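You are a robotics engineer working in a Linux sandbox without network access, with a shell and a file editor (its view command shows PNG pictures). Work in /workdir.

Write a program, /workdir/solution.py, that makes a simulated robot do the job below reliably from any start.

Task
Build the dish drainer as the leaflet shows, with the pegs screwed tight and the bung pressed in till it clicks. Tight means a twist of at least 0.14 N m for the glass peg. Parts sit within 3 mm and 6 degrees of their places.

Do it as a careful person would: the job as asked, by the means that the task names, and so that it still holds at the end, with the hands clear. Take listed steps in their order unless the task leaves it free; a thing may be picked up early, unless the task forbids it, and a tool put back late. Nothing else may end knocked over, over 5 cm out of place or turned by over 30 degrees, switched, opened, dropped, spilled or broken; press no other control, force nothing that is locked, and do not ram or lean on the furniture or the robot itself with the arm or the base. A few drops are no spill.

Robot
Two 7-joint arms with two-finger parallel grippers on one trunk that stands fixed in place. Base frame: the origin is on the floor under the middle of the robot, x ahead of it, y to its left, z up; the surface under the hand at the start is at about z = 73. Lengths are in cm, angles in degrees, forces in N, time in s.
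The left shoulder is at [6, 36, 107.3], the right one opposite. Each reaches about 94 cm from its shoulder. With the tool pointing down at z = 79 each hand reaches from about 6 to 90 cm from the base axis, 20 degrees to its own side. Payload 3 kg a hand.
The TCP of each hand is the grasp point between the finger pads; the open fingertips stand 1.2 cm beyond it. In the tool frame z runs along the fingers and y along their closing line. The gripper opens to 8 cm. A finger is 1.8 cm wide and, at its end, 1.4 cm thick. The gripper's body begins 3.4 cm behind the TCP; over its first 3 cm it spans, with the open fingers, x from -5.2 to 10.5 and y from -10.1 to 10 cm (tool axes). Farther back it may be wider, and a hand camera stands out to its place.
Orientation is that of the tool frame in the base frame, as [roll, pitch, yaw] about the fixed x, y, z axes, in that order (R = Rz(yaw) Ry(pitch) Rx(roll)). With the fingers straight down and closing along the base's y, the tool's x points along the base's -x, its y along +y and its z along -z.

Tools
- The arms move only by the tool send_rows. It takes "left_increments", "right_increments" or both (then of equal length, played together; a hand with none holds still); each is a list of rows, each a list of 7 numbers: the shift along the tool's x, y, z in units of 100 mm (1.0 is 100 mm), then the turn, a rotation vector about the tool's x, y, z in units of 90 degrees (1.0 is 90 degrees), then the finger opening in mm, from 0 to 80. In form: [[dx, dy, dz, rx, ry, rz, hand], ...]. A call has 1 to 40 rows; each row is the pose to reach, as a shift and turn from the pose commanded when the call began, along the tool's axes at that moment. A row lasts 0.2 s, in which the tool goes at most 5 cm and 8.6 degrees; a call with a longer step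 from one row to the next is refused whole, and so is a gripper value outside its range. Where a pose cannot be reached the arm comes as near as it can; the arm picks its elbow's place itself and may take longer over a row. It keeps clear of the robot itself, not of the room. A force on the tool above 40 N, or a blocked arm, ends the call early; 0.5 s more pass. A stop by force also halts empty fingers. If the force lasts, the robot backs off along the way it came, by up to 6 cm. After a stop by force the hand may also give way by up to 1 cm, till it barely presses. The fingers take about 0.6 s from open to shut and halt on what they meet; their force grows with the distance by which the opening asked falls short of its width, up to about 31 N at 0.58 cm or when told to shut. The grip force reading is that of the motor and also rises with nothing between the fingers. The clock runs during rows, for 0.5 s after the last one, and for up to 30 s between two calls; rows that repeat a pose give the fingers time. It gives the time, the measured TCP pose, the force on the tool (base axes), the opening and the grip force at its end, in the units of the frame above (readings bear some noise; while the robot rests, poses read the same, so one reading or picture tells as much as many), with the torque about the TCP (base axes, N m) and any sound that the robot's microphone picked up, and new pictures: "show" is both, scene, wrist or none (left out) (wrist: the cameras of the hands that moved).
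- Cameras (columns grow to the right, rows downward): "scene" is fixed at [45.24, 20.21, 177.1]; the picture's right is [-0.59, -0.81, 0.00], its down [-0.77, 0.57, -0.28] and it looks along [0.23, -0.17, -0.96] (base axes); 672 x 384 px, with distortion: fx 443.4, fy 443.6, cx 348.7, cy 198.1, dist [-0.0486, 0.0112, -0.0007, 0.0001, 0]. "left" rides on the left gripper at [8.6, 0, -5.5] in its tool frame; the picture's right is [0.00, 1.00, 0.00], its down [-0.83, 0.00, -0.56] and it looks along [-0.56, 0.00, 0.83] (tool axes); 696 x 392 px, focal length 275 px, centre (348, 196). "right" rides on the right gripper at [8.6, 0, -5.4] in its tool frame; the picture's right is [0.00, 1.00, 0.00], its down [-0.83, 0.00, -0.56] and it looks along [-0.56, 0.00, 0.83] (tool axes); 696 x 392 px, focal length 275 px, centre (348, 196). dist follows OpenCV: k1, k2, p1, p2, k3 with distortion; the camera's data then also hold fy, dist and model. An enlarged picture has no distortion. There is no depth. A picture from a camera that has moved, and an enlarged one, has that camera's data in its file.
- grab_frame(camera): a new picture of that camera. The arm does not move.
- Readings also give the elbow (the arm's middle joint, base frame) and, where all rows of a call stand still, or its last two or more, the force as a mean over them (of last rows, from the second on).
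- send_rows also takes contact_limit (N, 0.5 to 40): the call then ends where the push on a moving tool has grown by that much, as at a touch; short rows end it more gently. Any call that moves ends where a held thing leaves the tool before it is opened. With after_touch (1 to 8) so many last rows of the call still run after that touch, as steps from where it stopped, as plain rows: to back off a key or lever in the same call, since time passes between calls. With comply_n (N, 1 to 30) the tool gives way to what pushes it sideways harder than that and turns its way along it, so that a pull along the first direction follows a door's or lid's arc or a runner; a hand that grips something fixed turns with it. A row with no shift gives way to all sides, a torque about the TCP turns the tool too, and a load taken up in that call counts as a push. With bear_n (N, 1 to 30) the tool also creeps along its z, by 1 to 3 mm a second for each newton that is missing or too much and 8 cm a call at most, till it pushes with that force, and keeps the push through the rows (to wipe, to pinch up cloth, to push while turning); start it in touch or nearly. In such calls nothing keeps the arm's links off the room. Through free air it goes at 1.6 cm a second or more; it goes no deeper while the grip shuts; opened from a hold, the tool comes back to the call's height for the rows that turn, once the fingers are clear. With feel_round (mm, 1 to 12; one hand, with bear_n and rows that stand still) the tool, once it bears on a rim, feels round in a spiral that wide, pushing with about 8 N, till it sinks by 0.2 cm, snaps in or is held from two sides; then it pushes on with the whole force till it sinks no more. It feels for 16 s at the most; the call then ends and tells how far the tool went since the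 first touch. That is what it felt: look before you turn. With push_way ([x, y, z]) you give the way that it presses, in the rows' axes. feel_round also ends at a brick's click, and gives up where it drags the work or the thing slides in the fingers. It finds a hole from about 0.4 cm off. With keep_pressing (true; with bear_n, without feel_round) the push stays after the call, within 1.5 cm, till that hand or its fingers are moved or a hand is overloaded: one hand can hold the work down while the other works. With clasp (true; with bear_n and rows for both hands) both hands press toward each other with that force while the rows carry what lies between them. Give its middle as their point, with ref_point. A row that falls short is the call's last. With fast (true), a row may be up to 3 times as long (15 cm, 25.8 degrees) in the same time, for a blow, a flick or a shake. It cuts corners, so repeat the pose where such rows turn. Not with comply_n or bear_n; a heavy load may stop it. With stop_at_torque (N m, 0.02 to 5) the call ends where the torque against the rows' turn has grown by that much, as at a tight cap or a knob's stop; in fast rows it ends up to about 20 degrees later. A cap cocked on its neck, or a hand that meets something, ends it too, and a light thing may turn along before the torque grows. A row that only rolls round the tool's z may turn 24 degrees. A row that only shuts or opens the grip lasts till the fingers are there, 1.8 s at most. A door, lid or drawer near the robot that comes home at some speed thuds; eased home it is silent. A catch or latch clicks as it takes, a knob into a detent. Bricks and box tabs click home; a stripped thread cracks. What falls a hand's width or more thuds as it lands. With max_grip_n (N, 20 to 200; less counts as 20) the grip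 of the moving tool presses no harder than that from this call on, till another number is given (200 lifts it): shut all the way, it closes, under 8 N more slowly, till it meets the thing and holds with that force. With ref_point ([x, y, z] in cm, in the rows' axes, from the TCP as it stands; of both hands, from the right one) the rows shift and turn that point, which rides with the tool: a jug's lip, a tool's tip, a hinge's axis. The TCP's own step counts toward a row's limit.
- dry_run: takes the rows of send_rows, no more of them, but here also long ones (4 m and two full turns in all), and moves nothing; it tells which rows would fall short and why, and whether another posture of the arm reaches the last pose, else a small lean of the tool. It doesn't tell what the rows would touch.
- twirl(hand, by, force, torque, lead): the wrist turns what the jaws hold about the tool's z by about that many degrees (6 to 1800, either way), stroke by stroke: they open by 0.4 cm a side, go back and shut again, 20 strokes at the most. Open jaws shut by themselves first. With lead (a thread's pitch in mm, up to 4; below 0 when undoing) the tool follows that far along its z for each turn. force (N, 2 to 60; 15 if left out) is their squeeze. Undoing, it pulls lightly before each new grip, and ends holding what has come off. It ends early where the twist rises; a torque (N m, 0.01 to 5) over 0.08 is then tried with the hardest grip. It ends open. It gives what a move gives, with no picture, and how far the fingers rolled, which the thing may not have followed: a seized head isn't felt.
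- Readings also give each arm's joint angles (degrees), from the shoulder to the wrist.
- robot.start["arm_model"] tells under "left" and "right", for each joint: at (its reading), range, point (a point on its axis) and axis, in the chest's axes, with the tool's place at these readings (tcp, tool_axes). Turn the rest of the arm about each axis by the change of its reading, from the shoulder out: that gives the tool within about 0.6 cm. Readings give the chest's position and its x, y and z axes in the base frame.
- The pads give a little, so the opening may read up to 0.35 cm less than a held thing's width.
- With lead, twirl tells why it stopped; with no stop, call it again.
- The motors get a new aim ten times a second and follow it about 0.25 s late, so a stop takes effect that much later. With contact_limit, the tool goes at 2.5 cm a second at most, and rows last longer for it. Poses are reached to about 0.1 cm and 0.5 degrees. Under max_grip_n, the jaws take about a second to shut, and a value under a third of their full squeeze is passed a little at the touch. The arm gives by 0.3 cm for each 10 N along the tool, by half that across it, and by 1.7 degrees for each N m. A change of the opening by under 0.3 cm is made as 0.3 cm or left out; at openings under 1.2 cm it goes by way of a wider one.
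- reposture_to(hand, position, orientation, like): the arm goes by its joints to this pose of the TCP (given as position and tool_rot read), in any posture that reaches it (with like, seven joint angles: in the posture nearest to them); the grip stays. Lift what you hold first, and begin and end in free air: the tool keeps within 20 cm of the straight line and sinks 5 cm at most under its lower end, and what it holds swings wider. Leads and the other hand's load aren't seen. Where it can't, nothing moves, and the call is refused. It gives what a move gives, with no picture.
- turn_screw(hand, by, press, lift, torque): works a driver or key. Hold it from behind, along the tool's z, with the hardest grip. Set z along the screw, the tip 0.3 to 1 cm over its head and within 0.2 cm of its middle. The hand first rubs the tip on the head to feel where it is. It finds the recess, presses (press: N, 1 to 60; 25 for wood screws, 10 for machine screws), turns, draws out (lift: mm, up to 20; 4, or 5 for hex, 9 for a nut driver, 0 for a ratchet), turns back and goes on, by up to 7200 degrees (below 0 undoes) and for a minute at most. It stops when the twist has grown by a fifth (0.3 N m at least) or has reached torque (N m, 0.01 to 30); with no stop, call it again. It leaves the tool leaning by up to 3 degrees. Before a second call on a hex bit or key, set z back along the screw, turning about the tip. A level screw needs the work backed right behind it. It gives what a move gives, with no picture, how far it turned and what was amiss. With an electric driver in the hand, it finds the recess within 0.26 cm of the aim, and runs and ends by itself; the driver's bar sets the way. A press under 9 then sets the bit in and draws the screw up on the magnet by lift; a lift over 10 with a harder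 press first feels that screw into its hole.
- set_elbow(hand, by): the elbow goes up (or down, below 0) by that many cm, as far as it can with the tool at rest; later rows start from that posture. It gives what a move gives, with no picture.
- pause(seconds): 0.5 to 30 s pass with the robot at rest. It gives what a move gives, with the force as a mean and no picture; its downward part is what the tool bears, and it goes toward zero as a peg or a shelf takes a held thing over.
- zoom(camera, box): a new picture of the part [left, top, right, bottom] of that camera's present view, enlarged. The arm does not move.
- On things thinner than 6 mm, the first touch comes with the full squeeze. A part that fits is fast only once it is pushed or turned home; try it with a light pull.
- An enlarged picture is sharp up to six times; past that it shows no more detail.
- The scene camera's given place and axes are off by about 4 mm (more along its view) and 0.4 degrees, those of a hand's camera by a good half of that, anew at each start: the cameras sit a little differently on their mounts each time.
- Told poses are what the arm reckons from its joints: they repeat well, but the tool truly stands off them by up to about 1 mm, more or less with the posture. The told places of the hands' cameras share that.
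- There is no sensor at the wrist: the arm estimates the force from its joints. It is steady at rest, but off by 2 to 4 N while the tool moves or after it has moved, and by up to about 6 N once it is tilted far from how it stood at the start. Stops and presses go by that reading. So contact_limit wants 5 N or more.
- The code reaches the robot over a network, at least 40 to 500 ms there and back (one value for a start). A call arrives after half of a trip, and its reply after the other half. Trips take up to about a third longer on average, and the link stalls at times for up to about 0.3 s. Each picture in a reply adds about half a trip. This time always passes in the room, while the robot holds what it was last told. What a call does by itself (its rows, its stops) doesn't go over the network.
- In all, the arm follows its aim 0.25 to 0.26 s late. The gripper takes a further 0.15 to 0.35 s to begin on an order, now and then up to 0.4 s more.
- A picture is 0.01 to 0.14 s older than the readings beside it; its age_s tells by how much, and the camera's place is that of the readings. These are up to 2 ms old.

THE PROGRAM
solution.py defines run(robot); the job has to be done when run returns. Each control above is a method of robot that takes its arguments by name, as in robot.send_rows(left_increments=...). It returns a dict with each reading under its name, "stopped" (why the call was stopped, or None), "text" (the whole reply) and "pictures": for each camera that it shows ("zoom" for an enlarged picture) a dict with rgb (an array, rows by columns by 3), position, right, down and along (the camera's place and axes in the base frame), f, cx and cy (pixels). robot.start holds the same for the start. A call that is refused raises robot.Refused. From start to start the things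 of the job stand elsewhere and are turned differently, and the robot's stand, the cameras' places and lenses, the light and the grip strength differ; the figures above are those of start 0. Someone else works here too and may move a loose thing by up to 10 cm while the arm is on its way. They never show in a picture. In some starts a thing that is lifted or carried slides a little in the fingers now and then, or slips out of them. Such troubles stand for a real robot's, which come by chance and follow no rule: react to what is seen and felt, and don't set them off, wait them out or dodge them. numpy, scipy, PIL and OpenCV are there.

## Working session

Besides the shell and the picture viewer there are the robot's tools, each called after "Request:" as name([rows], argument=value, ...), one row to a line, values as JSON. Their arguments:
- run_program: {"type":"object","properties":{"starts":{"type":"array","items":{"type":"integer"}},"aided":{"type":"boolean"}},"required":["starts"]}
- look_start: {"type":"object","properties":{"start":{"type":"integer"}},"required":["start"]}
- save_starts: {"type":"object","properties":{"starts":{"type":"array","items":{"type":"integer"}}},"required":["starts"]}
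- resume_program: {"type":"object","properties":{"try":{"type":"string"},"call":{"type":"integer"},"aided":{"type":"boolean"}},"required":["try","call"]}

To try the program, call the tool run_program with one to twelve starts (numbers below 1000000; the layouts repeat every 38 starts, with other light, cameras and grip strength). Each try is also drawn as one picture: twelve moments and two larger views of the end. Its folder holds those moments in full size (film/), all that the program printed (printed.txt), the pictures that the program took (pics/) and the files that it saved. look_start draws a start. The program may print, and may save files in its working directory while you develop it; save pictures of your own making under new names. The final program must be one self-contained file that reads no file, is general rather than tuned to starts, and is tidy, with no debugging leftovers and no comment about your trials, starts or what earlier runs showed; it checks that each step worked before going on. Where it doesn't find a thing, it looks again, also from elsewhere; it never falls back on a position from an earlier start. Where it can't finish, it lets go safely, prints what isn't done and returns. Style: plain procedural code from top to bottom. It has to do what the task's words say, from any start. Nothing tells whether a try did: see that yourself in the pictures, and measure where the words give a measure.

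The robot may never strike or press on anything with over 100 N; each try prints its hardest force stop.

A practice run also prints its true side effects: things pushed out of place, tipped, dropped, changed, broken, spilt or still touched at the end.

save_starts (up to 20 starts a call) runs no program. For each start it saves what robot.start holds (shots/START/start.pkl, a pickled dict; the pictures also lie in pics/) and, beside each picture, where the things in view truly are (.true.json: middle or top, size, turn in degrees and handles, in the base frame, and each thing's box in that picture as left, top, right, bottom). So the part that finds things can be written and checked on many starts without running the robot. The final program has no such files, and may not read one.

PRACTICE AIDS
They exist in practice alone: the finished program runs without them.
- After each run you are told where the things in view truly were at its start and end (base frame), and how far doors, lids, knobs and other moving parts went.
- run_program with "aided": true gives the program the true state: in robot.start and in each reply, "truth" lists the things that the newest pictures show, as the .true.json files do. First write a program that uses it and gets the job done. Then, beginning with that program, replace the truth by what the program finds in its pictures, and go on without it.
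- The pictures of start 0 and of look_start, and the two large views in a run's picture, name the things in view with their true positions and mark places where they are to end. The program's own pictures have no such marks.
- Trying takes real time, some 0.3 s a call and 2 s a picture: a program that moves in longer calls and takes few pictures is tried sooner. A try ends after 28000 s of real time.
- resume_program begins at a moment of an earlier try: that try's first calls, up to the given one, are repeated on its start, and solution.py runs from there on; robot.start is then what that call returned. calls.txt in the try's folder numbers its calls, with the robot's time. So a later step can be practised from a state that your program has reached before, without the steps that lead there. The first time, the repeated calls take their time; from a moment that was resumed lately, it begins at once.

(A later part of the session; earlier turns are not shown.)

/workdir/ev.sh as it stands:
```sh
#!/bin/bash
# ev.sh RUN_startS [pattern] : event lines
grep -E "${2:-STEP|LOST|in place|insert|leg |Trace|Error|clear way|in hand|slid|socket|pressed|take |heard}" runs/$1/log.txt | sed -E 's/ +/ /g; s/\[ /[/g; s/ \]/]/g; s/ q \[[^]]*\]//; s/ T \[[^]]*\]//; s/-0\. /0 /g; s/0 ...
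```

Request:
run_program(starts=[1,3,6,7,9,11,13,14,16,17,18,19])

```text
start 1: the program ran to its end; ended at 1035 s after 326 calls; force stops 0; side effects: none; picture: runs/016_start1/film.png
truly, at the start (base frame, cm): beech rail middle [72.5, -22.7, 75.0], turned 0.0 degrees; beech rail middle [77.2, -28.3, 75.0], turned -2.0 degrees; plate hoop middle [79.5, 32.9, 78.8], turned -90.0 degrees; plate hoop middle [79.5, 29.7, 78.8], turned -90.0 degrees; plate hoop middle [79.5, 26.5, 78.8], turned -90.0 degrees; plate hoop middle [79.5, 23.3, 78.8], turned -90.0 degrees; plate hoop middle [79.5, 20.1, 78.8], turned -90.0 degrees; cutlery holder middle [64.0, 34.8, 78.5], turned 124.0 degrees; cutlery divider middle [64.2, 21.3, 79.2], turned -90.0 degrees; glass peg middle [61.0, -35.0, 78.3], turned 90.0 degrees; glass peg middle [66.8, -35.0, 78.3], turned 90.0 degrees; glass peg middle [72.6, -35.0, 78.3], turned 90.0 degrees; glass peg middle [78.4, -35.0, 78.3], turned 90.0 degrees; drain bung middle [88.5, -37.4, 74.2], turned 30.0 degrees; drainer base middle [71.5, -1.5, 76.2], turned -90.0 degrees; grey parts board middle [72.5, -1.5, 74.8], turned -90.0 degrees
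truly, at the end (base frame, cm): beech rail middle [76.2, 1.9, 76.6], turned -90.0 degrees; beech rail middle [65.2, 1.8, 76.6], turned 90.0 degrees; plate hoop middle [70.7, -4.6, 80.6], turned -90.0 degrees; plate hoop middle [70.7, -1.3, 80.6], turned -90.0 degrees; plate hoop middle [70.7, 1.9, 80.6], turned -90.0 degrees; plate hoop middle [70.6, 8.3, 80.6], turned -90.0 degrees; plate hoop middle [70.7, 5.1, 80.6], turned -90.0 degrees; cutlery holder middle [73.5, -13.6, 79.1], turned 90.0 degrees; cutlery divider middle [73.5, -13.6, 80.2], turned 90.0 degrees; glass peg middle [65.2, 12.1, 81.9], turned 120.0 degrees; glass peg middle [76.2, -8.5, 81.9], turned 95.0 degrees; glass peg middle [76.2, 12.1, 81.9], turned 140.0 degrees; glass peg middle [65.2, -8.5, 81.9], turned 111.0 degrees; drain bung middle [64.9, -13.9, 75.9], turned 171.0 degrees
The dish drainer is built.

start 3: the program ran to its end; ended at 327 s after 112 calls; force stops 0; side effects: none; picture: runs/016_start3/film.png
truly, at the start (base frame, cm): beech rail middle [67.5, -12.7, 75.0], turned 0.0 degrees; beech rail middle [67.5, -18.5, 75.0], turned 0.0 degrees; plate hoop middle [74.5, 42.9, 78.8], turned -90.0 degrees; plate hoop middle [74.5, 39.7, 78.8], turned -90.0 degrees; plate hoop middle [74.5, 36.5, 78.8], turned -90.0 degrees; plate hoop middle [74.5, 33.3, 78.8], turned -90.0 degrees; plate hoop middle [74.5, 30.1, 78.8], turned -90.0 degrees; cutlery holder middle [61.9, 41.6, 78.5], turned 1.0 degrees; cutlery divider middle [59.2, 31.3, 79.2], turned -90.0 degrees; glass peg middle [56.0, -25.0, 78.3], turned 90.0 degrees; glass peg middle [61.8, -25.0, 78.3], turned 90.0 degrees; glass peg middle [67.6, -25.0, 78.3], turned 90.0 degrees; glass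 peg middle [73.4, -25.0, 78.3], turned 90.0 degrees; drain bung middle [77.4, -23.6, 75.1], turned 1.0 degrees; grey parts board middle [67.5, 8.5, 74.8], turned -90.0 degrees; drainer base middle [66.5, 8.5, 76.2], turned -90.0 degrees
truly, at the end (base frame, cm): beech rail middle [71.2, 13.4, 76.6], turned -92.0 degrees; beech rail middle [60.2, 13.8, 76.6], turned 88.0 degrees; plate hoop middle [74.5, 42.9, 78.8], turned -90.0 degrees; plate hoop middle [74.5, 39.7, 78.8], turned -90.0 degrees; plate hoop middle [74.5, 36.5, 78.8], turned -90.0 degrees; plate hoop middle [74.5, 33.3, 78.8], turned -90.0 degrees; plate hoop middle [74.5, 30.1, 78.8], turned -90.0 degrees; cutlery holder middle [61.9, 41.6, 78.5], turned 1.0 degrees; cutlery divider middle [59.2, 31.3, 79.2], turned -90.0 degrees; glass peg middle [56.0, -25.0, 78.3], turned 90.0 degrees; glass peg middle [61.8, -25.0, 78.3], turned 90.0 degrees; glass peg middle [70.8, 3.1, 81.9], turned 91.0 degrees; glass peg middle [73.4, -25.0, 78.3], turned 90.0 degrees; drain bung middle [77.4, -23.6, 75.1], turned 1.0 degrees
Not finished: the next peg could not be found or fitted. Still to fit: peg, peg, peg, peg, hoop, hoop, hoop, hoop, hoop, bung, holder, divider.

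start 6: the program ran to its end; ended at 1082 s after 347 calls; force stops 0; side effects: none; picture: runs/016_start6/film.png
truly, at the start (base frame, cm): beech rail middle [67.5, -17.7, 75.0], turned 0.0 degrees; beech rail middle [67.5, -23.5, 75.0], turned 0.0 degrees; plate hoop middle [74.5, 37.9, 78.8], turned -90.0 degrees; plate hoop middle [74.5, 34.7, 78.8], turned -90.0 degrees; plate hoop middle [74.5, 31.5, 78.8], turned -90.0 degrees; plate hoop middle [74.5, 28.3, 78.8], turned -90.0 degrees; plate hoop middle [74.5, 25.1, 78.8], turned -90.0 degrees; cutlery holder middle [55.1, 36.3, 78.5], turned 63.0 degrees; cutlery divider middle [59.2, 26.3, 79.2], turned -90.0 degrees; glass peg middle [56.0, -30.0, 78.3], turned 90.0 degrees; glass peg middle [61.8, -30.0, 78.3], turned 90.0 degrees; glass peg middle [67.6, -30.0, 78.3], turned 90.0 degrees; glass peg middle [73.4, -30.0, 78.3], turned 90.0 degrees; drain bung middle [84.4, -22.6, 74.2], turned -94.0 degrees; drainer base middle [66.5, 3.5, 76.2], turned -90.0 degrees; grey parts board middle [67.5, 3.5, 74.8], turned -90.0 degrees
truly, at the end (base frame, cm): beech rail middle [71.8, 6.7, 76.6], turned 89.0 degrees; beech rail middle [60.8, 6.9, 76.6], turned 89.0 degrees; plate hoop middle [66.2, 3.6, 80.6], turned -91.0 degrees; plate hoop middle [66.2, 0.4, 80.6], turned -91.0 degrees; plate hoop middle [66.3, 6.8, 80.6], turned -91.0 degrees; plate hoop middle [66.3, 10.0, 80.6], turned -91.0 degrees; plate hoop middle [66.4, 13.2, 80.6], turned -91.0 degrees; cutlery holder middle [68.8, -8.7, 79.1], turned -91.0 degrees; cutlery divider middle [68.8, -8.7, 80.2], turned -91.0 degrees; glass peg middle [72.0, 17.0, 81.9], turned 126.0 degrees; glass peg middle [61.0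, 17.2, 81.9], turned 117.0 degrees; glass peg middle [71.7, -3.6, 81.9], turned 96.0 degrees; glass peg middle [60.7, -3.4, 81.9], turned 91.0 degrees; drain bung middle [60.3, -8.8, 75.9], turned 87.0 degrees
The dish drainer is built.

start 7: the program ran to its end; ended at 1010 s after 353 calls; force stops 0; side effects: none; picture: runs/016_start7/film.png
truly, at the start (base frame, cm): beech rail middle [60.6, -16.8, 75.0], turned -179.0 degrees; beech rail middle [67.5, -23.5, 75.0], turned 0.0 degrees; plate hoop middle [74.5, 37.9, 78.8], turned -90.0 degrees; plate hoop middle [74.5, 34.7, 78.8], turned -90.0 degrees; plate hoop middle [74.5, 31.5, 78.8], turned -90.0 degrees; plate hoop middle [74.5, 28.3, 78.8], turned -90.0 degrees; plate hoop middle [74.5, 25.1, 78.8], turned -90.0 degrees; cutlery holder middle [56.7, 38.0, 78.5], turned 89.0 degrees; cutlery divider middle [59.2, 26.3, 79.2], turned -90.0 degrees; glass peg middle [56.0, -30.0, 78.3], turned 90.0 degrees; glass peg middle [61.8, -30.0, 78.3], turned 90.0 degrees; glass peg middle [67.6, -30.0, 78.3], turned 90.0 degrees; glass peg middle [73.4, -30.0, 78.3], turned 90.0 degrees; drain bung middle [82.1, -25.0, 75.1], turned 26.0 degrees; drainer base middle [66.5, 3.5, 76.2], turned -90.0 degrees; grey parts board middle [67.5, 3.5, 74.8], turned -90.0 degrees
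truly, at the end (base frame, cm): beech rail middle [72.2, 7.3, 76.6], turned 89.0 degrees; beech rail middle [61.2, 7.5, 76.6], turned 89.0 degrees; plate hoop middle [66.6, 4.3, 80.6], turned -91.0 degrees; plate hoop middle [66.6, 1.0, 80.6], turned -91.0 degrees; plate hoop middle [66.7, 7.5, 80.6], turned -91.0 degrees; plate hoop middle [66.7, 10.7, 80.6], turned -91.0 degrees; plate hoop middle [66.8, 13.9, 80.6], turned -91.0 degrees; cutlery holder middle [69.3, -8.0, 79.1], turned -91.0 degrees; cutlery divider middle [69.4, -8.0, 80.2], turned -91.0 degrees; glass peg middle [72.4, 17.7, 81.9], turned 131.0 degrees; glass peg middle [61.4, 17.8, 81.9], turned 121.0 degrees; glass peg middle [72.1, -2.9, 81.9], turned 92.0 degrees; glass peg middle [61.1, -2.8, 81.9], turned 108.0 degrees; drain bung middle [60.7, -8.2, 75.9], turned -50.0 degrees
The dish drainer is built.

start 9: the program ran to its end; ended at 978 s after 353 calls; force stops 0; side effects: none; picture: runs/016_start9/film.png
truly, at the start (base frame, cm): beech rail middle [77.5, -12.7, 75.0], turned 0.0 degrees; beech rail middle [77.5, -18.5, 75.0], turned 0.0 degrees; plate hoop middle [84.5, 42.9, 78.8], turned -90.0 degrees; plate hoop middle [84.5, 39.7, 78.8], turned -90.0 degrees; plate hoop middle [84.5, 36.5, 78.8], turned -90.0 degrees; plate hoop middle [84.5, 33.3, 78.8], turned -90.0 degrees; plate hoop middle [84.5, 30.1, 78.8], turned -90.0 degrees; cutlery holder middle [65.0, 45.5, 78.5], turned 10.0 degrees; cutlery divider middle [69.2, 31.3, 79.2], turned -90.0 degrees; glass peg middle [66.0, -25.0, 78.3], turned 90.0 degrees; glass peg middle [71.8, -25.0, 78.3], turned 90.0 degrees; glass peg middle [77.6, -25.0, 78.3], turned 90.0 degrees; glass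 peg middle [83.4, -25.0, 78.3], turned 90.0 degrees; drain bung middle [64.5, -29.1, 75.1], turned -125.0 degrees; drainer base middle [76.5, 8.5, 76.2], turned -90.0 degrees; grey parts board middle [77.5, 8.5, 74.8], turned -90.0 degrees
truly, at the end (base frame, cm): beech rail middle [77.5, 12.3, 76.6], turned 90.0 degrees; beech rail middle [66.5, 12.2, 76.6], turned 90.0 degrees; plate hoop middle [71.9, 18.7, 80.6], turned -90.0 degrees; plate hoop middle [72.0, 12.3, 80.6], turned -89.0 degrees; plate hoop middle [72.0, 15.4, 80.6], turned -90.0 degrees; plate hoop middle [72.1, 5.9, 80.6], turned -90.0 degrees; plate hoop middle [72.0, 9.0, 80.6], turned -90.0 degrees; cutlery holder middle [74.9, -3.1, 79.1], turned 90.0 degrees; cutlery divider middle [74.9, -3.1, 80.2], turned -90.0 degrees; glass peg middle [66.6, 2.0, 81.9], turned 84.0 degrees; glass peg middle [77.4, 22.6, 81.9], turned 119.0 degrees; glass peg middle [77.6, 2.0, 81.9], turned 99.0 degrees; glass peg middle [66.4, 22.6, 81.9], turned 121.0 degrees; drain bung middle [66.3, -3.4, 75.9], turned 166.0 degrees; bottle pump middle [65.0, 82.0, 79.6], turned 0.0 degrees
The dish drainer is built.

start 11: the program ran to its end; ended at 1185 s after 392 calls; force stops 0; side effects: none; picture: runs/016_start11/film.png
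truly, at the start (base frame, cm): beech rail middle [72.5, -17.7, 75.0], turned 0.0 degrees; beech rail middle [72.5, -23.5, 75.0], turned 0.0 degrees; plate hoop middle [79.5, 37.9, 78.8], turned -90.0 degrees; plate hoop middle [79.5, 34.7, 78.8], turned -90.0 degrees; plate hoop middle [79.5, 31.5, 78.8], turned -90.0 degrees; plate hoop middle [79.5, 28.3, 78.8], turned -90.0 degrees; plate hoop middle [79.5, 25.1, 78.8], turned -90.0 degrees; cutlery holder middle [55.5, 37.7, 78.1], turned -178.0 degrees; cutlery divider middle [64.2, 26.3, 79.2], turned -90.0 degrees; glass peg middle [61.0, -30.0, 78.3], turned 90.0 degrees; glass peg middle [66.8, -30.0, 78.3], turned 90.0 degrees; glass peg middle [72.6, -30.0, 78.3], turned 90.0 degrees; glass peg middle [78.4, -30.0, 78.3], turned 90.0 degrees; drain bung middle [55.0, -32.4, 74.2], turned -89.0 degrees; drainer base middle [71.5, 3.5, 76.2], turned -90.0 degrees; grey parts board middle [72.5, 3.5, 74.8], turned -90.0 degrees
truly, at the end (base frame, cm): beech rail middle [76.9, 7.2, 76.6], turned 89.0 degrees; beech rail middle [65.9, 7.3, 76.6], turned 89.0 degrees; plate hoop middle [71.3, 4.1, 80.6], turned -91.0 degrees; plate hoop middle [71.2, 0.9, 80.6], turned -91.0 degrees; plate hoop middle [71.3, 7.3, 80.6], turned -91.0 degrees; plate hoop middle [71.4, 10.5, 80.6], turned -91.0 degrees; plate hoop middle [71.4, 13.7, 80.6], turned -90.0 degrees; cutlery holder middle [74.0, -8.3, 79.1], turned -91.0 degrees; cutlery divider middle [74.0, -8.3, 80.2], turned 89.0 degrees; glass peg middle [77.0, 17.5, 81.9], turned 128.0 degrees; glass peg middle [65.7, -2.9, 81.9], turned 91.0 degrees; glass peg middle [76.7, -3.1, 81.9], turned -16.0 degrees; glass peg middle [66.0, 17.7, 81.9], turned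 121.0 degrees; drain bung middle [65.3, -8.3, 75.9], turned -57.0 degrees; bottle pump middle [60.0, 77.0, 79.6], turned 0.0 degrees; palm brush middle [68.0, 77.5, 77.4], turned 90.0 degrees
The dish drainer is built.

start 13: the program ran to its end; ended at 1112 s after 388 calls; force stops 0; side effects: none; picture: runs/016_start13/film.png
truly, at the start (base frame, cm): beech rail middle [62.1, -18.3, 75.0], turned -175.0 degrees; beech rail middle [67.5, -23.5, 75.0], turned 0.0 degrees; plate hoop middle [74.5, 37.9, 78.8], turned -90.0 degrees; plate hoop middle [74.5, 34.7, 78.8], turned -90.0 degrees; plate hoop middle [74.5, 31.5, 78.8], turned -90.0 degrees; plate hoop middle [74.5, 28.3, 78.8], turned -90.0 degrees; plate hoop middle [74.5, 25.1, 78.8], turned -90.0 degrees; cutlery holder middle [54.7, 34.6, 78.5], turned 75.0 degrees; cutlery divider middle [59.2, 26.3, 79.2], turned -90.0 degrees; glass peg middle [56.0, -30.0, 78.3], turned 90.0 degrees; glass peg middle [61.8, -30.0, 78.3], turned 90.0 degrees; glass peg middle [67.6, -30.0, 78.3], turned 90.0 degrees; glass peg middle [73.4, -30.0, 78.3], turned 90.0 degrees; drain bung middle [81.6, -38.3, 74.1], turned 100.0 degrees; grey parts board middle [67.5, 3.5, 74.8], turned -90.0 degrees; drainer base middle [66.5, 3.5, 76.2], turned -90.0 degrees
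truly, at the end (base frame, cm): beech rail middle [71.9, 7.7, 76.6], turned 89.0 degrees; beech rail middle [60.8, 7.9, 76.6], turned 89.0 degrees; plate hoop middle [66.3, 4.7, 80.6], turned -91.0 degrees; plate hoop middle [66.2, 1.4, 80.6], turned -91.0 degrees; plate hoop middle [66.3, 7.8, 80.6], turned -91.0 degrees; plate hoop middle [66.4, 11.0, 80.6], turned -91.0 degrees; plate hoop middle [66.4, 14.2, 80.6], turned -91.0 degrees; cutlery holder middle [68.9, -7.6, 79.1], turned 89.0 degrees; cutlery divider middle [68.8, -7.6, 80.2], turned -91.0 degrees; glass peg middle [72.0, 18.1, 81.9], turned 128.0 degrees; glass peg middle [61.0, 18.2, 81.9], turned 106.0 degrees; glass peg middle [71.7, -2.5, 81.9], turned 100.0 degrees; glass peg middle [60.7, -2.4, 81.9], turned 73.0 degrees; drain bung middle [60.3, -7.8, 75.9], turned -6.0 degrees
The dish drainer is built.

start 14: the program ran to its end; ended at 1250 s after 444 calls; force stops 0; side effects: none; picture: runs/016_start14/film.png
truly, at the start (base frame, cm): beech rail middle [77.5, -22.7, 75.0], turned 0.0 degrees; beech rail middle [77.5, -28.5, 75.0], turned 0.0 degrees; plate hoop middle [84.5, 32.9, 78.8], turned -90.0 degrees; plate hoop middle [84.5, 29.7, 78.8], turned -90.0 degrees; plate hoop middle [84.5, 26.5, 78.8], turned -90.0 degrees; plate hoop middle [84.5, 23.3, 78.8], turned -90.0 degrees; plate hoop middle [84.5, 20.1, 78.8], turned -90.0 degrees; cutlery holder middle [63.2, 29.6, 78.5], turned -1.0 degrees; cutlery divider middle [69.2, 21.3, 79.2], turned -90.0 degrees; glass peg middle [66.0, -35.0, 78.3], turned 90.0 degrees; glass peg middle [71.8, -35.0, 78.3], turned 90.0 degrees; glass peg middle [77.6, -35.0, 78.3], turned 90.0 degrees; glass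 peg middle [83.4, -35.0, 78.3], turned 90.0 degrees; drain bung middle [91.9, -27.0, 75.1], turned 73.0 degrees; bottle pump middle [65.1, 72.0, 79.6], turned 0.0 degrees; palm brush middle [73.0, 72.5, 77.4], turned 90.0 degrees
truly, at the end (base frame, cm): beech rail middle [79.1, 2.0, 76.6], turned 89.0 degrees; beech rail middle [68.1, 2.2, 76.6], turned 89.0 degrees; plate hoop middle [73.4, -4.3, 80.6], turned -91.0 degrees; plate hoop middle [73.5, -1.1, 80.6], turned -91.0 degrees; plate hoop middle [73.5, 2.1, 80.6], turned -91.0 degrees; plate hoop middle [73.6, 5.3, 80.6], turned -91.0 degrees; plate hoop middle [73.7, 8.5, 80.6], turned -91.0 degrees; cutlery holder middle [76.1, -13.4, 79.1], turned 89.0 degrees; cutlery divider middle [76.1, -13.4, 80.2], turned 89.0 degrees; glass peg middle [67.9, -8.1, 81.9], turned 110.0 degrees; glass peg middle [79.2, 12.3, 81.9], turned 119.0 degrees; glass peg middle [78.9, -8.3, 81.9], turned 81.0 degrees; glass peg middle [68.2, 12.5, 81.9], turned 126.0 degrees; drain bung middle [67.6, -13.5, 75.9], turned -163.0 degrees; bottle pump middle [65.1, 72.0, 79.6], turned 0.0 degrees
The dish drainer is built.

start 16: the program ran to its end; ended at 976 s after 305 calls; force stops 0; side effects: none; picture: runs/016_start16/film.png
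truly, at the start (base frame, cm): beech rail middle [67.5, -27.7, 75.0], turned 0.0 degrees; beech rail middle [67.5, -33.5, 75.0], turned 0.0 degrees; plate hoop middle [74.5, 27.9, 78.8], turned -90.0 degrees; plate hoop middle [74.5, 24.7, 78.8], turned -90.0 degrees; plate hoop middle [74.5, 21.5, 78.8], turned -90.0 degrees; plate hoop middle [74.5, 18.3, 78.8], turned -90.0 degrees; plate hoop middle [74.5, 15.1, 78.8], turned -90.0 degrees; cutlery holder middle [63.1, 33.0, 78.3], turned 160.0 degrees; cutlery divider middle [59.2, 16.3, 79.2], turned -90.0 degrees; glass peg middle [56.0, -40.0, 78.3], turned 90.0 degrees; glass peg middle [61.8, -40.0, 78.3], turned 90.0 degrees; glass peg middle [67.6, -40.0, 78.3], turned 90.0 degrees; glass peg middle [73.4, -40.0, 78.3], turned 90.0 degrees; drain bung middle [78.3, -43.9, 75.1], turned -95.0 degrees; drainer base middle [66.5, -6.5, 76.2], turned -90.0 degrees; grey parts board middle [67.5, -6.5, 74.8], turned -90.0 degrees
truly, at the end (base frame, cm): beech rail middle [72.2, -2.8, 76.6], turned 89.0 degrees; beech rail middle [61.2, -2.5, 76.6], turned 88.0 degrees; plate hoop middle [66.5, -9.0, 80.6], turned -92.0 degrees; plate hoop middle [66.6, -5.8, 80.6], turned -91.0 degrees; plate hoop middle [66.7, -2.6, 80.6], turned -92.0 degrees; plate hoop middle [66.7, 0.6, 80.6], turned -92.0 degrees; plate hoop middle [66.8, 3.8, 80.6], turned -91.0 degrees; cutlery holder middle [69.0, -18.3, 79.1], turned 89.0 degrees; cutlery divider middle [69.0, -18.3, 80.2], turned 88.0 degrees; glass peg middle [61.4, 7.8, 81.9], turned 128.0 degrees; glass peg middle [60.9, -12.8, 81.9], turned 108.0 degrees; glass peg middle [71.9, -13.1, 81.9], turned 91.0 degrees; glass peg middle [72.4, 7.5, 81.9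], turned 105.0 degrees; drain bung middle [60.5, -18.2, 75.9], turned 172.0 degrees
The dish drainer is built.

start 17: the program ran to its end; ended at 1102 s after 340 calls; force stops 0; side effects: none; picture: runs/016_start17/film.png
truly, at the start (base frame, cm): beech rail middle [73.8, -22.9, 75.0], turned 0.0 degrees; beech rail middle [72.5, -28.5, 75.0], turned 0.0 degrees; plate hoop middle [79.5, 32.9, 78.8], turned -90.0 degrees; plate hoop middle [79.5, 29.7, 78.8], turned -90.0 degrees; plate hoop middle [79.5, 26.5, 78.8], turned -90.0 degrees; plate hoop middle [79.5, 23.3, 78.8], turned -90.0 degrees; plate hoop middle [79.5, 20.1, 78.8], turned -90.0 degrees; cutlery holder middle [61.9, 30.2, 78.5], turned -135.0 degrees; cutlery divider middle [64.2, 21.3, 79.2], turned -90.0 degrees; glass peg middle [61.0, -35.0, 78.3], turned 90.0 degrees; glass peg middle [66.8, -35.0, 78.3], turned 90.0 degrees; glass peg middle [72.6, -35.0, 78.3], turned 90.0 degrees; glass peg middle [78.4, -35.0, 78.3], turned 90.0 degrees; drain bung middle [62.0, -43.4, 74.1], turned 56.0 degrees; drainer base middle [71.5, -1.5, 76.2], turned -90.0 degrees; grey parts board middle [72.5, -1.5, 74.8], turned -90.0 degrees
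truly, at the end (base frame, cm): beech rail middle [77.1, 1.5, 76.6], turned 90.0 degrees; beech rail middle [66.2, 1.4, 76.6], turned 90.0 degrees; plate hoop middle [71.6, -4.9, 80.6], turned -89.0 degrees; plate hoop middle [71.6, -1.7, 80.6], turned -90.0 degrees; plate hoop middle [71.6, 1.5, 80.6], turned -90.0 degrees; plate hoop middle [71.6, 4.7, 80.6], turned -90.0 degrees; plate hoop middle [71.6, 7.9, 80.6], turned -90.0 degrees; cutlery holder middle [74.5, -13.9, 79.1], turned -90.0 degrees; cutlery divider middle [74.6, -13.9, 80.2], turned 90.0 degrees; glass peg middle [77.1, 11.8, 81.9], turned 140.0 degrees; glass peg middle [66.2, -8.9, 81.9], turned 106.0 degrees; glass peg middle [77.2, -8.8, 81.9], turned 81.0 degrees; glass peg middle [66.1, 11.7, 81.9], turned 123.0 degrees; drain bung middle [65.9, -14.3, 75.9], turned -118.0 degrees; bottle pump middle [60.1, 72.0, 79.6], turned 0.0 degrees; palm brush middle [68.0, 72.5, 77.4], turned 90.0 degrees
The dish drainer is built.

start 18: the program ran to its end; ended at 1047 s after 317 calls; force stops 0; side effects: none; picture: runs/016_start18/film.png
truly, at the start (base frame, cm): beech rail middle [67.5, -27.7, 75.0], turned 0.0 degrees; beech rail middle [67.5, -33.5, 75.0], turned 0.0 degrees; plate hoop middle [74.5, 27.9, 78.8], turned -90.0 degrees; plate hoop middle [74.5, 24.7, 78.8], turned -90.0 degrees; plate hoop middle [74.5, 21.5, 78.8], turned -90.0 degrees; plate hoop middle [74.5, 18.3, 78.8], turned -90.0 degrees; plate hoop middle [74.5, 15.1, 78.8], turned -90.0 degrees; cutlery holder middle [55.3, 26.0, 78.5], turned -113.0 degrees; cutlery divider middle [59.2, 16.3, 79.2], turned -90.0 degrees; glass peg middle [56.0, -40.0, 78.3], turned 90.0 degrees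; glass peg middle [61.8, -40.0, 78.3], turned 90.0 degrees; glass peg middle [67.6, -40.0, 78.3], turned 90.0 degrees; glass peg middle [73.4, -40.0, 78.3], turned 90.0 degrees; drain bung middle [74.6, -47.0, 74.2], turned 0.0 degrees; grey parts board middle [67.5, -6.5, 74.8], turned -90.0 degrees; drainer base middle [66.5, -6.5, 76.2], turned -90.0 degrees
truly, at the end (base frame, cm): beech rail middle [71.8, -2.9, 76.6], turned 89.0 degrees; beech rail middle [60.8, -2.6, 76.6], turned 89.0 degrees; plate hoop middle [66.2, -9.1, 80.6], turned -91.0 degrees; plate hoop middle [66.3, -5.9, 80.6], turned -91.0 degrees; plate hoop middle [66.3, -2.7, 80.6], turned -91.0 degrees; plate hoop middle [66.4, 0.5, 80.6], turned -91.0 degrees; plate hoop middle [66.5, 3.7, 80.6], turned -91.0 degrees; cutlery holder middle [68.7, -18.2, 79.1], turned 89.0 degrees; cutlery divider middle [68.7, -18.3, 80.2], turned 89.0 degrees; glass peg middle [61.1, 7.7, 81.9], turned 125.0 degrees; glass peg middle [60.6, -12.9, 81.9], turned 105.0 degrees; glass peg middle [72.1, 7.4, 81.9], turned 113.0 degrees; glass peg middle [71.6, -13.2, 81.9], turned 91.0 degrees; drain bung middle [60.2, -18.3, 75.9], turned 154.0 degrees
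The dish drainer is built.

start 19: the program ran to its end; ended at 1069 s after 326 calls; force stops 0; side effects: none; picture: runs/016_start19/film.png
truly, at the start (base frame, cm): beech rail middle [77.5, -17.7, 75.0], turned 0.0 degrees; beech rail middle [77.5, -23.5, 75.0], turned 0.0 degrees; plate hoop middle [84.5, 37.9, 78.8], turned -90.0 degrees; plate hoop middle [84.5, 34.7, 78.8], turned -90.0 degrees; plate hoop middle [84.5, 31.5, 78.8], turned -90.0 degrees; plate hoop middle [84.5, 28.3, 78.8], turned -90.0 degrees; plate hoop middle [84.5, 25.1, 78.8], turned -90.0 degrees; cutlery holder middle [68.0, 40.0, 78.5], turned -85.0 degrees; cutlery divider middle [69.2, 26.3, 79.2], turned -90.0 degrees; glass peg middle [66.0, -30.0, 78.3], turned 90.0 degrees; glass peg middle [71.8, -30.0, 78.3], turned 90.0 degrees; glass peg middle [77.6, -30.0, 78.3], turned 90.0 degrees; glass peg middle [83.4, -30.0, 78.3], turned 90.0 degrees; drain bung middle [93.2, -37.0, 74.2], turned 17.0 degrees; drainer base middle [76.5, 3.5, 76.2], turned -90.0 degrees; grey parts board middle [77.5, 3.5, 74.8], turned -90.0 degrees
truly, at the end (base frame, cm): beech rail middle [77.4, 7.1, 76.6], turned 90.0 degrees; beech rail middle [66.3, 7.2, 76.6], turned 90.0 degrees; plate hoop middle [71.8, 0.8, 80.6], turned -90.0 degrees; plate hoop middle [71.8, 4.0, 80.6], turned -90.0 degrees; plate hoop middle [71.9, 7.2, 80.6], turned -90.0 degrees; plate hoop middle [71.8, 13.5, 80.6], turned -90.0 degrees; plate hoop middle [71.8, 10.4, 80.6], turned -90.0 degrees; cutlery holder middle [68.0, 40.0, 78.5], turned -85.0 degrees; cutlery divider middle [69.2, 26.3, 79.2], turned -90.0 degrees; glass peg middle [77.3, 17.5, 81.9], turned -77.0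 degrees; glass peg middle [66.4, -3.2, 81.9], turned 95.0 degrees; glass peg middle [77.4, -3.1, 81.9], turned 79.0 degrees; glass peg middle [66.3, 17.4, 81.9], turned 125.0 degrees; drain bung middle [93.2, -37.0, 74.2], turned 17.0 degrees; bottle pump middle [65.1, 77.0, 79.6], turned 0.0 degrees
Not finished: the next bung could not be found or fitted. Still to fit: bung, holder, divider.
```

```bash
cd /workdir; ls; wc -l src/*.py; ./ev.sh 016_start3 | tail -40
```

```text
build.py
e1.py
e10.py
e11.py
e2.py
e3.py
e4.py
e5.py
e6.py
e7.py
e8.py
e9.py
ed.py
efull.py
ev.sh
geo.py
lg.sh
lib0.py
lib1.py
mock.py
mont.py
pics
runs
shots
solution.py
src
start0
t1.py
t10.py
t11.py
t12.py
t13.py
t14.py
t15.py
t16.py
t17.py
t18.py
t19.py
t2.py
t20.py
t21.py
t22.py
t23.py
t24.py
t25.py
t26.py
t27.py
t28.py
t29.py
t3.py
t30.py
t31.py
t32.py
t33.py
t34.py
t35.py
t36.py
t37.py
t38.py
t39.py
t4.py
t40.py
t5.py
t6.py
t7.py
t8.py
t9.py
v
   94 src/10_head.py
  120 src/15_parts.py
  247 src/20_vision.py
  133 src/30_motion.py
  113 src/35_room.py
  137 src/40_look.py
  248 src/45_find.py
   95 src/50_plan.py
  145 src/60_handle.py
  313 src/70_fit.py
   48 src/80_run.py
   18 src/90_dbg.py
    6 src/91_dev.py
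 1717 total
#38 leg rail right 11.4 True [69.07 -12.64 75.74 0.01 15. 0 179.94] [71.96 10.39 77.33 15. 0.01 0 90.05]
#42 take rail right q0.99 [0 -0.18 0.04 -0.01 0.14 0.14] [67.41 -12.46 74.]
#49 in hand rail q0.90 [0.02 0 -0.04 -0.09 0.03 -0.38]
#49 socket q0.00 [0 0 0 0 0 0]
#52 insert rail short 1.96 of 2.9
#54 insert wiggled short -0.04
#54 insert rail short -0.04 of 2.9
#55 insert pushed short -0.04 0
#58 in place rail q0.96 [0.03 -0.01 -0.07 0.08 -0.03 -0.16]
#58 STEP 0 rail
#58 leg rail right 22.6 False [77.55 -18.43 75.9 -0.01 7.5 0 0.07] [43.52 25.29 74.9 -6.5 3.75 0 60]
#60 take rail right q1.00 [-0.08 0.01 0.03 0.01 0.12 -0.01] [67.51 -18.46 73.99]
#66 in hand rail q0.91 [0 0 0.01 0 0.41 -0.14]
#70 leg rail right 5.1 True [38.45 16.52 74.45 0 0 0 60] [61.12 12.34 77.12 0 0 0 90.06]
#72 take rail right q0.99 [0.08 -0.05 0 0 0.24 -0.03] [38.53 16.56 72.95]
#78 in hand rail q0.93 [0.1 0 -0.02 0 -0.23 0.01]
#78 socket q0.00 [0 0 0 0 0 0]
#80 insert rail short 2.93 of 2.9
#82 insert wiggled short 0.02
#82 insert rail short 0.02 of 2.9
#83 insert pushed short 0.02 0
#86 in place rail q0.98 [-0.02 0.02 0.04 -0.15 -0.31 -0.06]
#86 STEP 1 rail
#86 leg peg right 4.0 True [67.48 -24.92 81.46 0 0 0 14.13] [72.17 2.14 85.47 0 0 0 29.93]
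#88 take peg right q0.91 [-0.06 -0.03 0 0.12 0.03 -0.47] [67.5 -24.97 73.96]
#94 in hand peg q0.79 [0.02 0 0.09 -0.12 0.01 0]
#94 socket q0.88 [0 0 0 0 0 -0.14]
#96 insert peg short -0.12 of 0.5
#103 in place peg q0.05 [0.01 -0.01 0.46 0.28 0.47 -0]
#111 in place peg q0.72 [0 0.01 -0.16 -0.01 0.22 -0]
#111 in place peg q0.81 [-0.01 0.01 -0.09 0.02 0 0]
#111 in place peg q0.67 [0.04 -0.02 -0.05 0.12 0.44 0]
```

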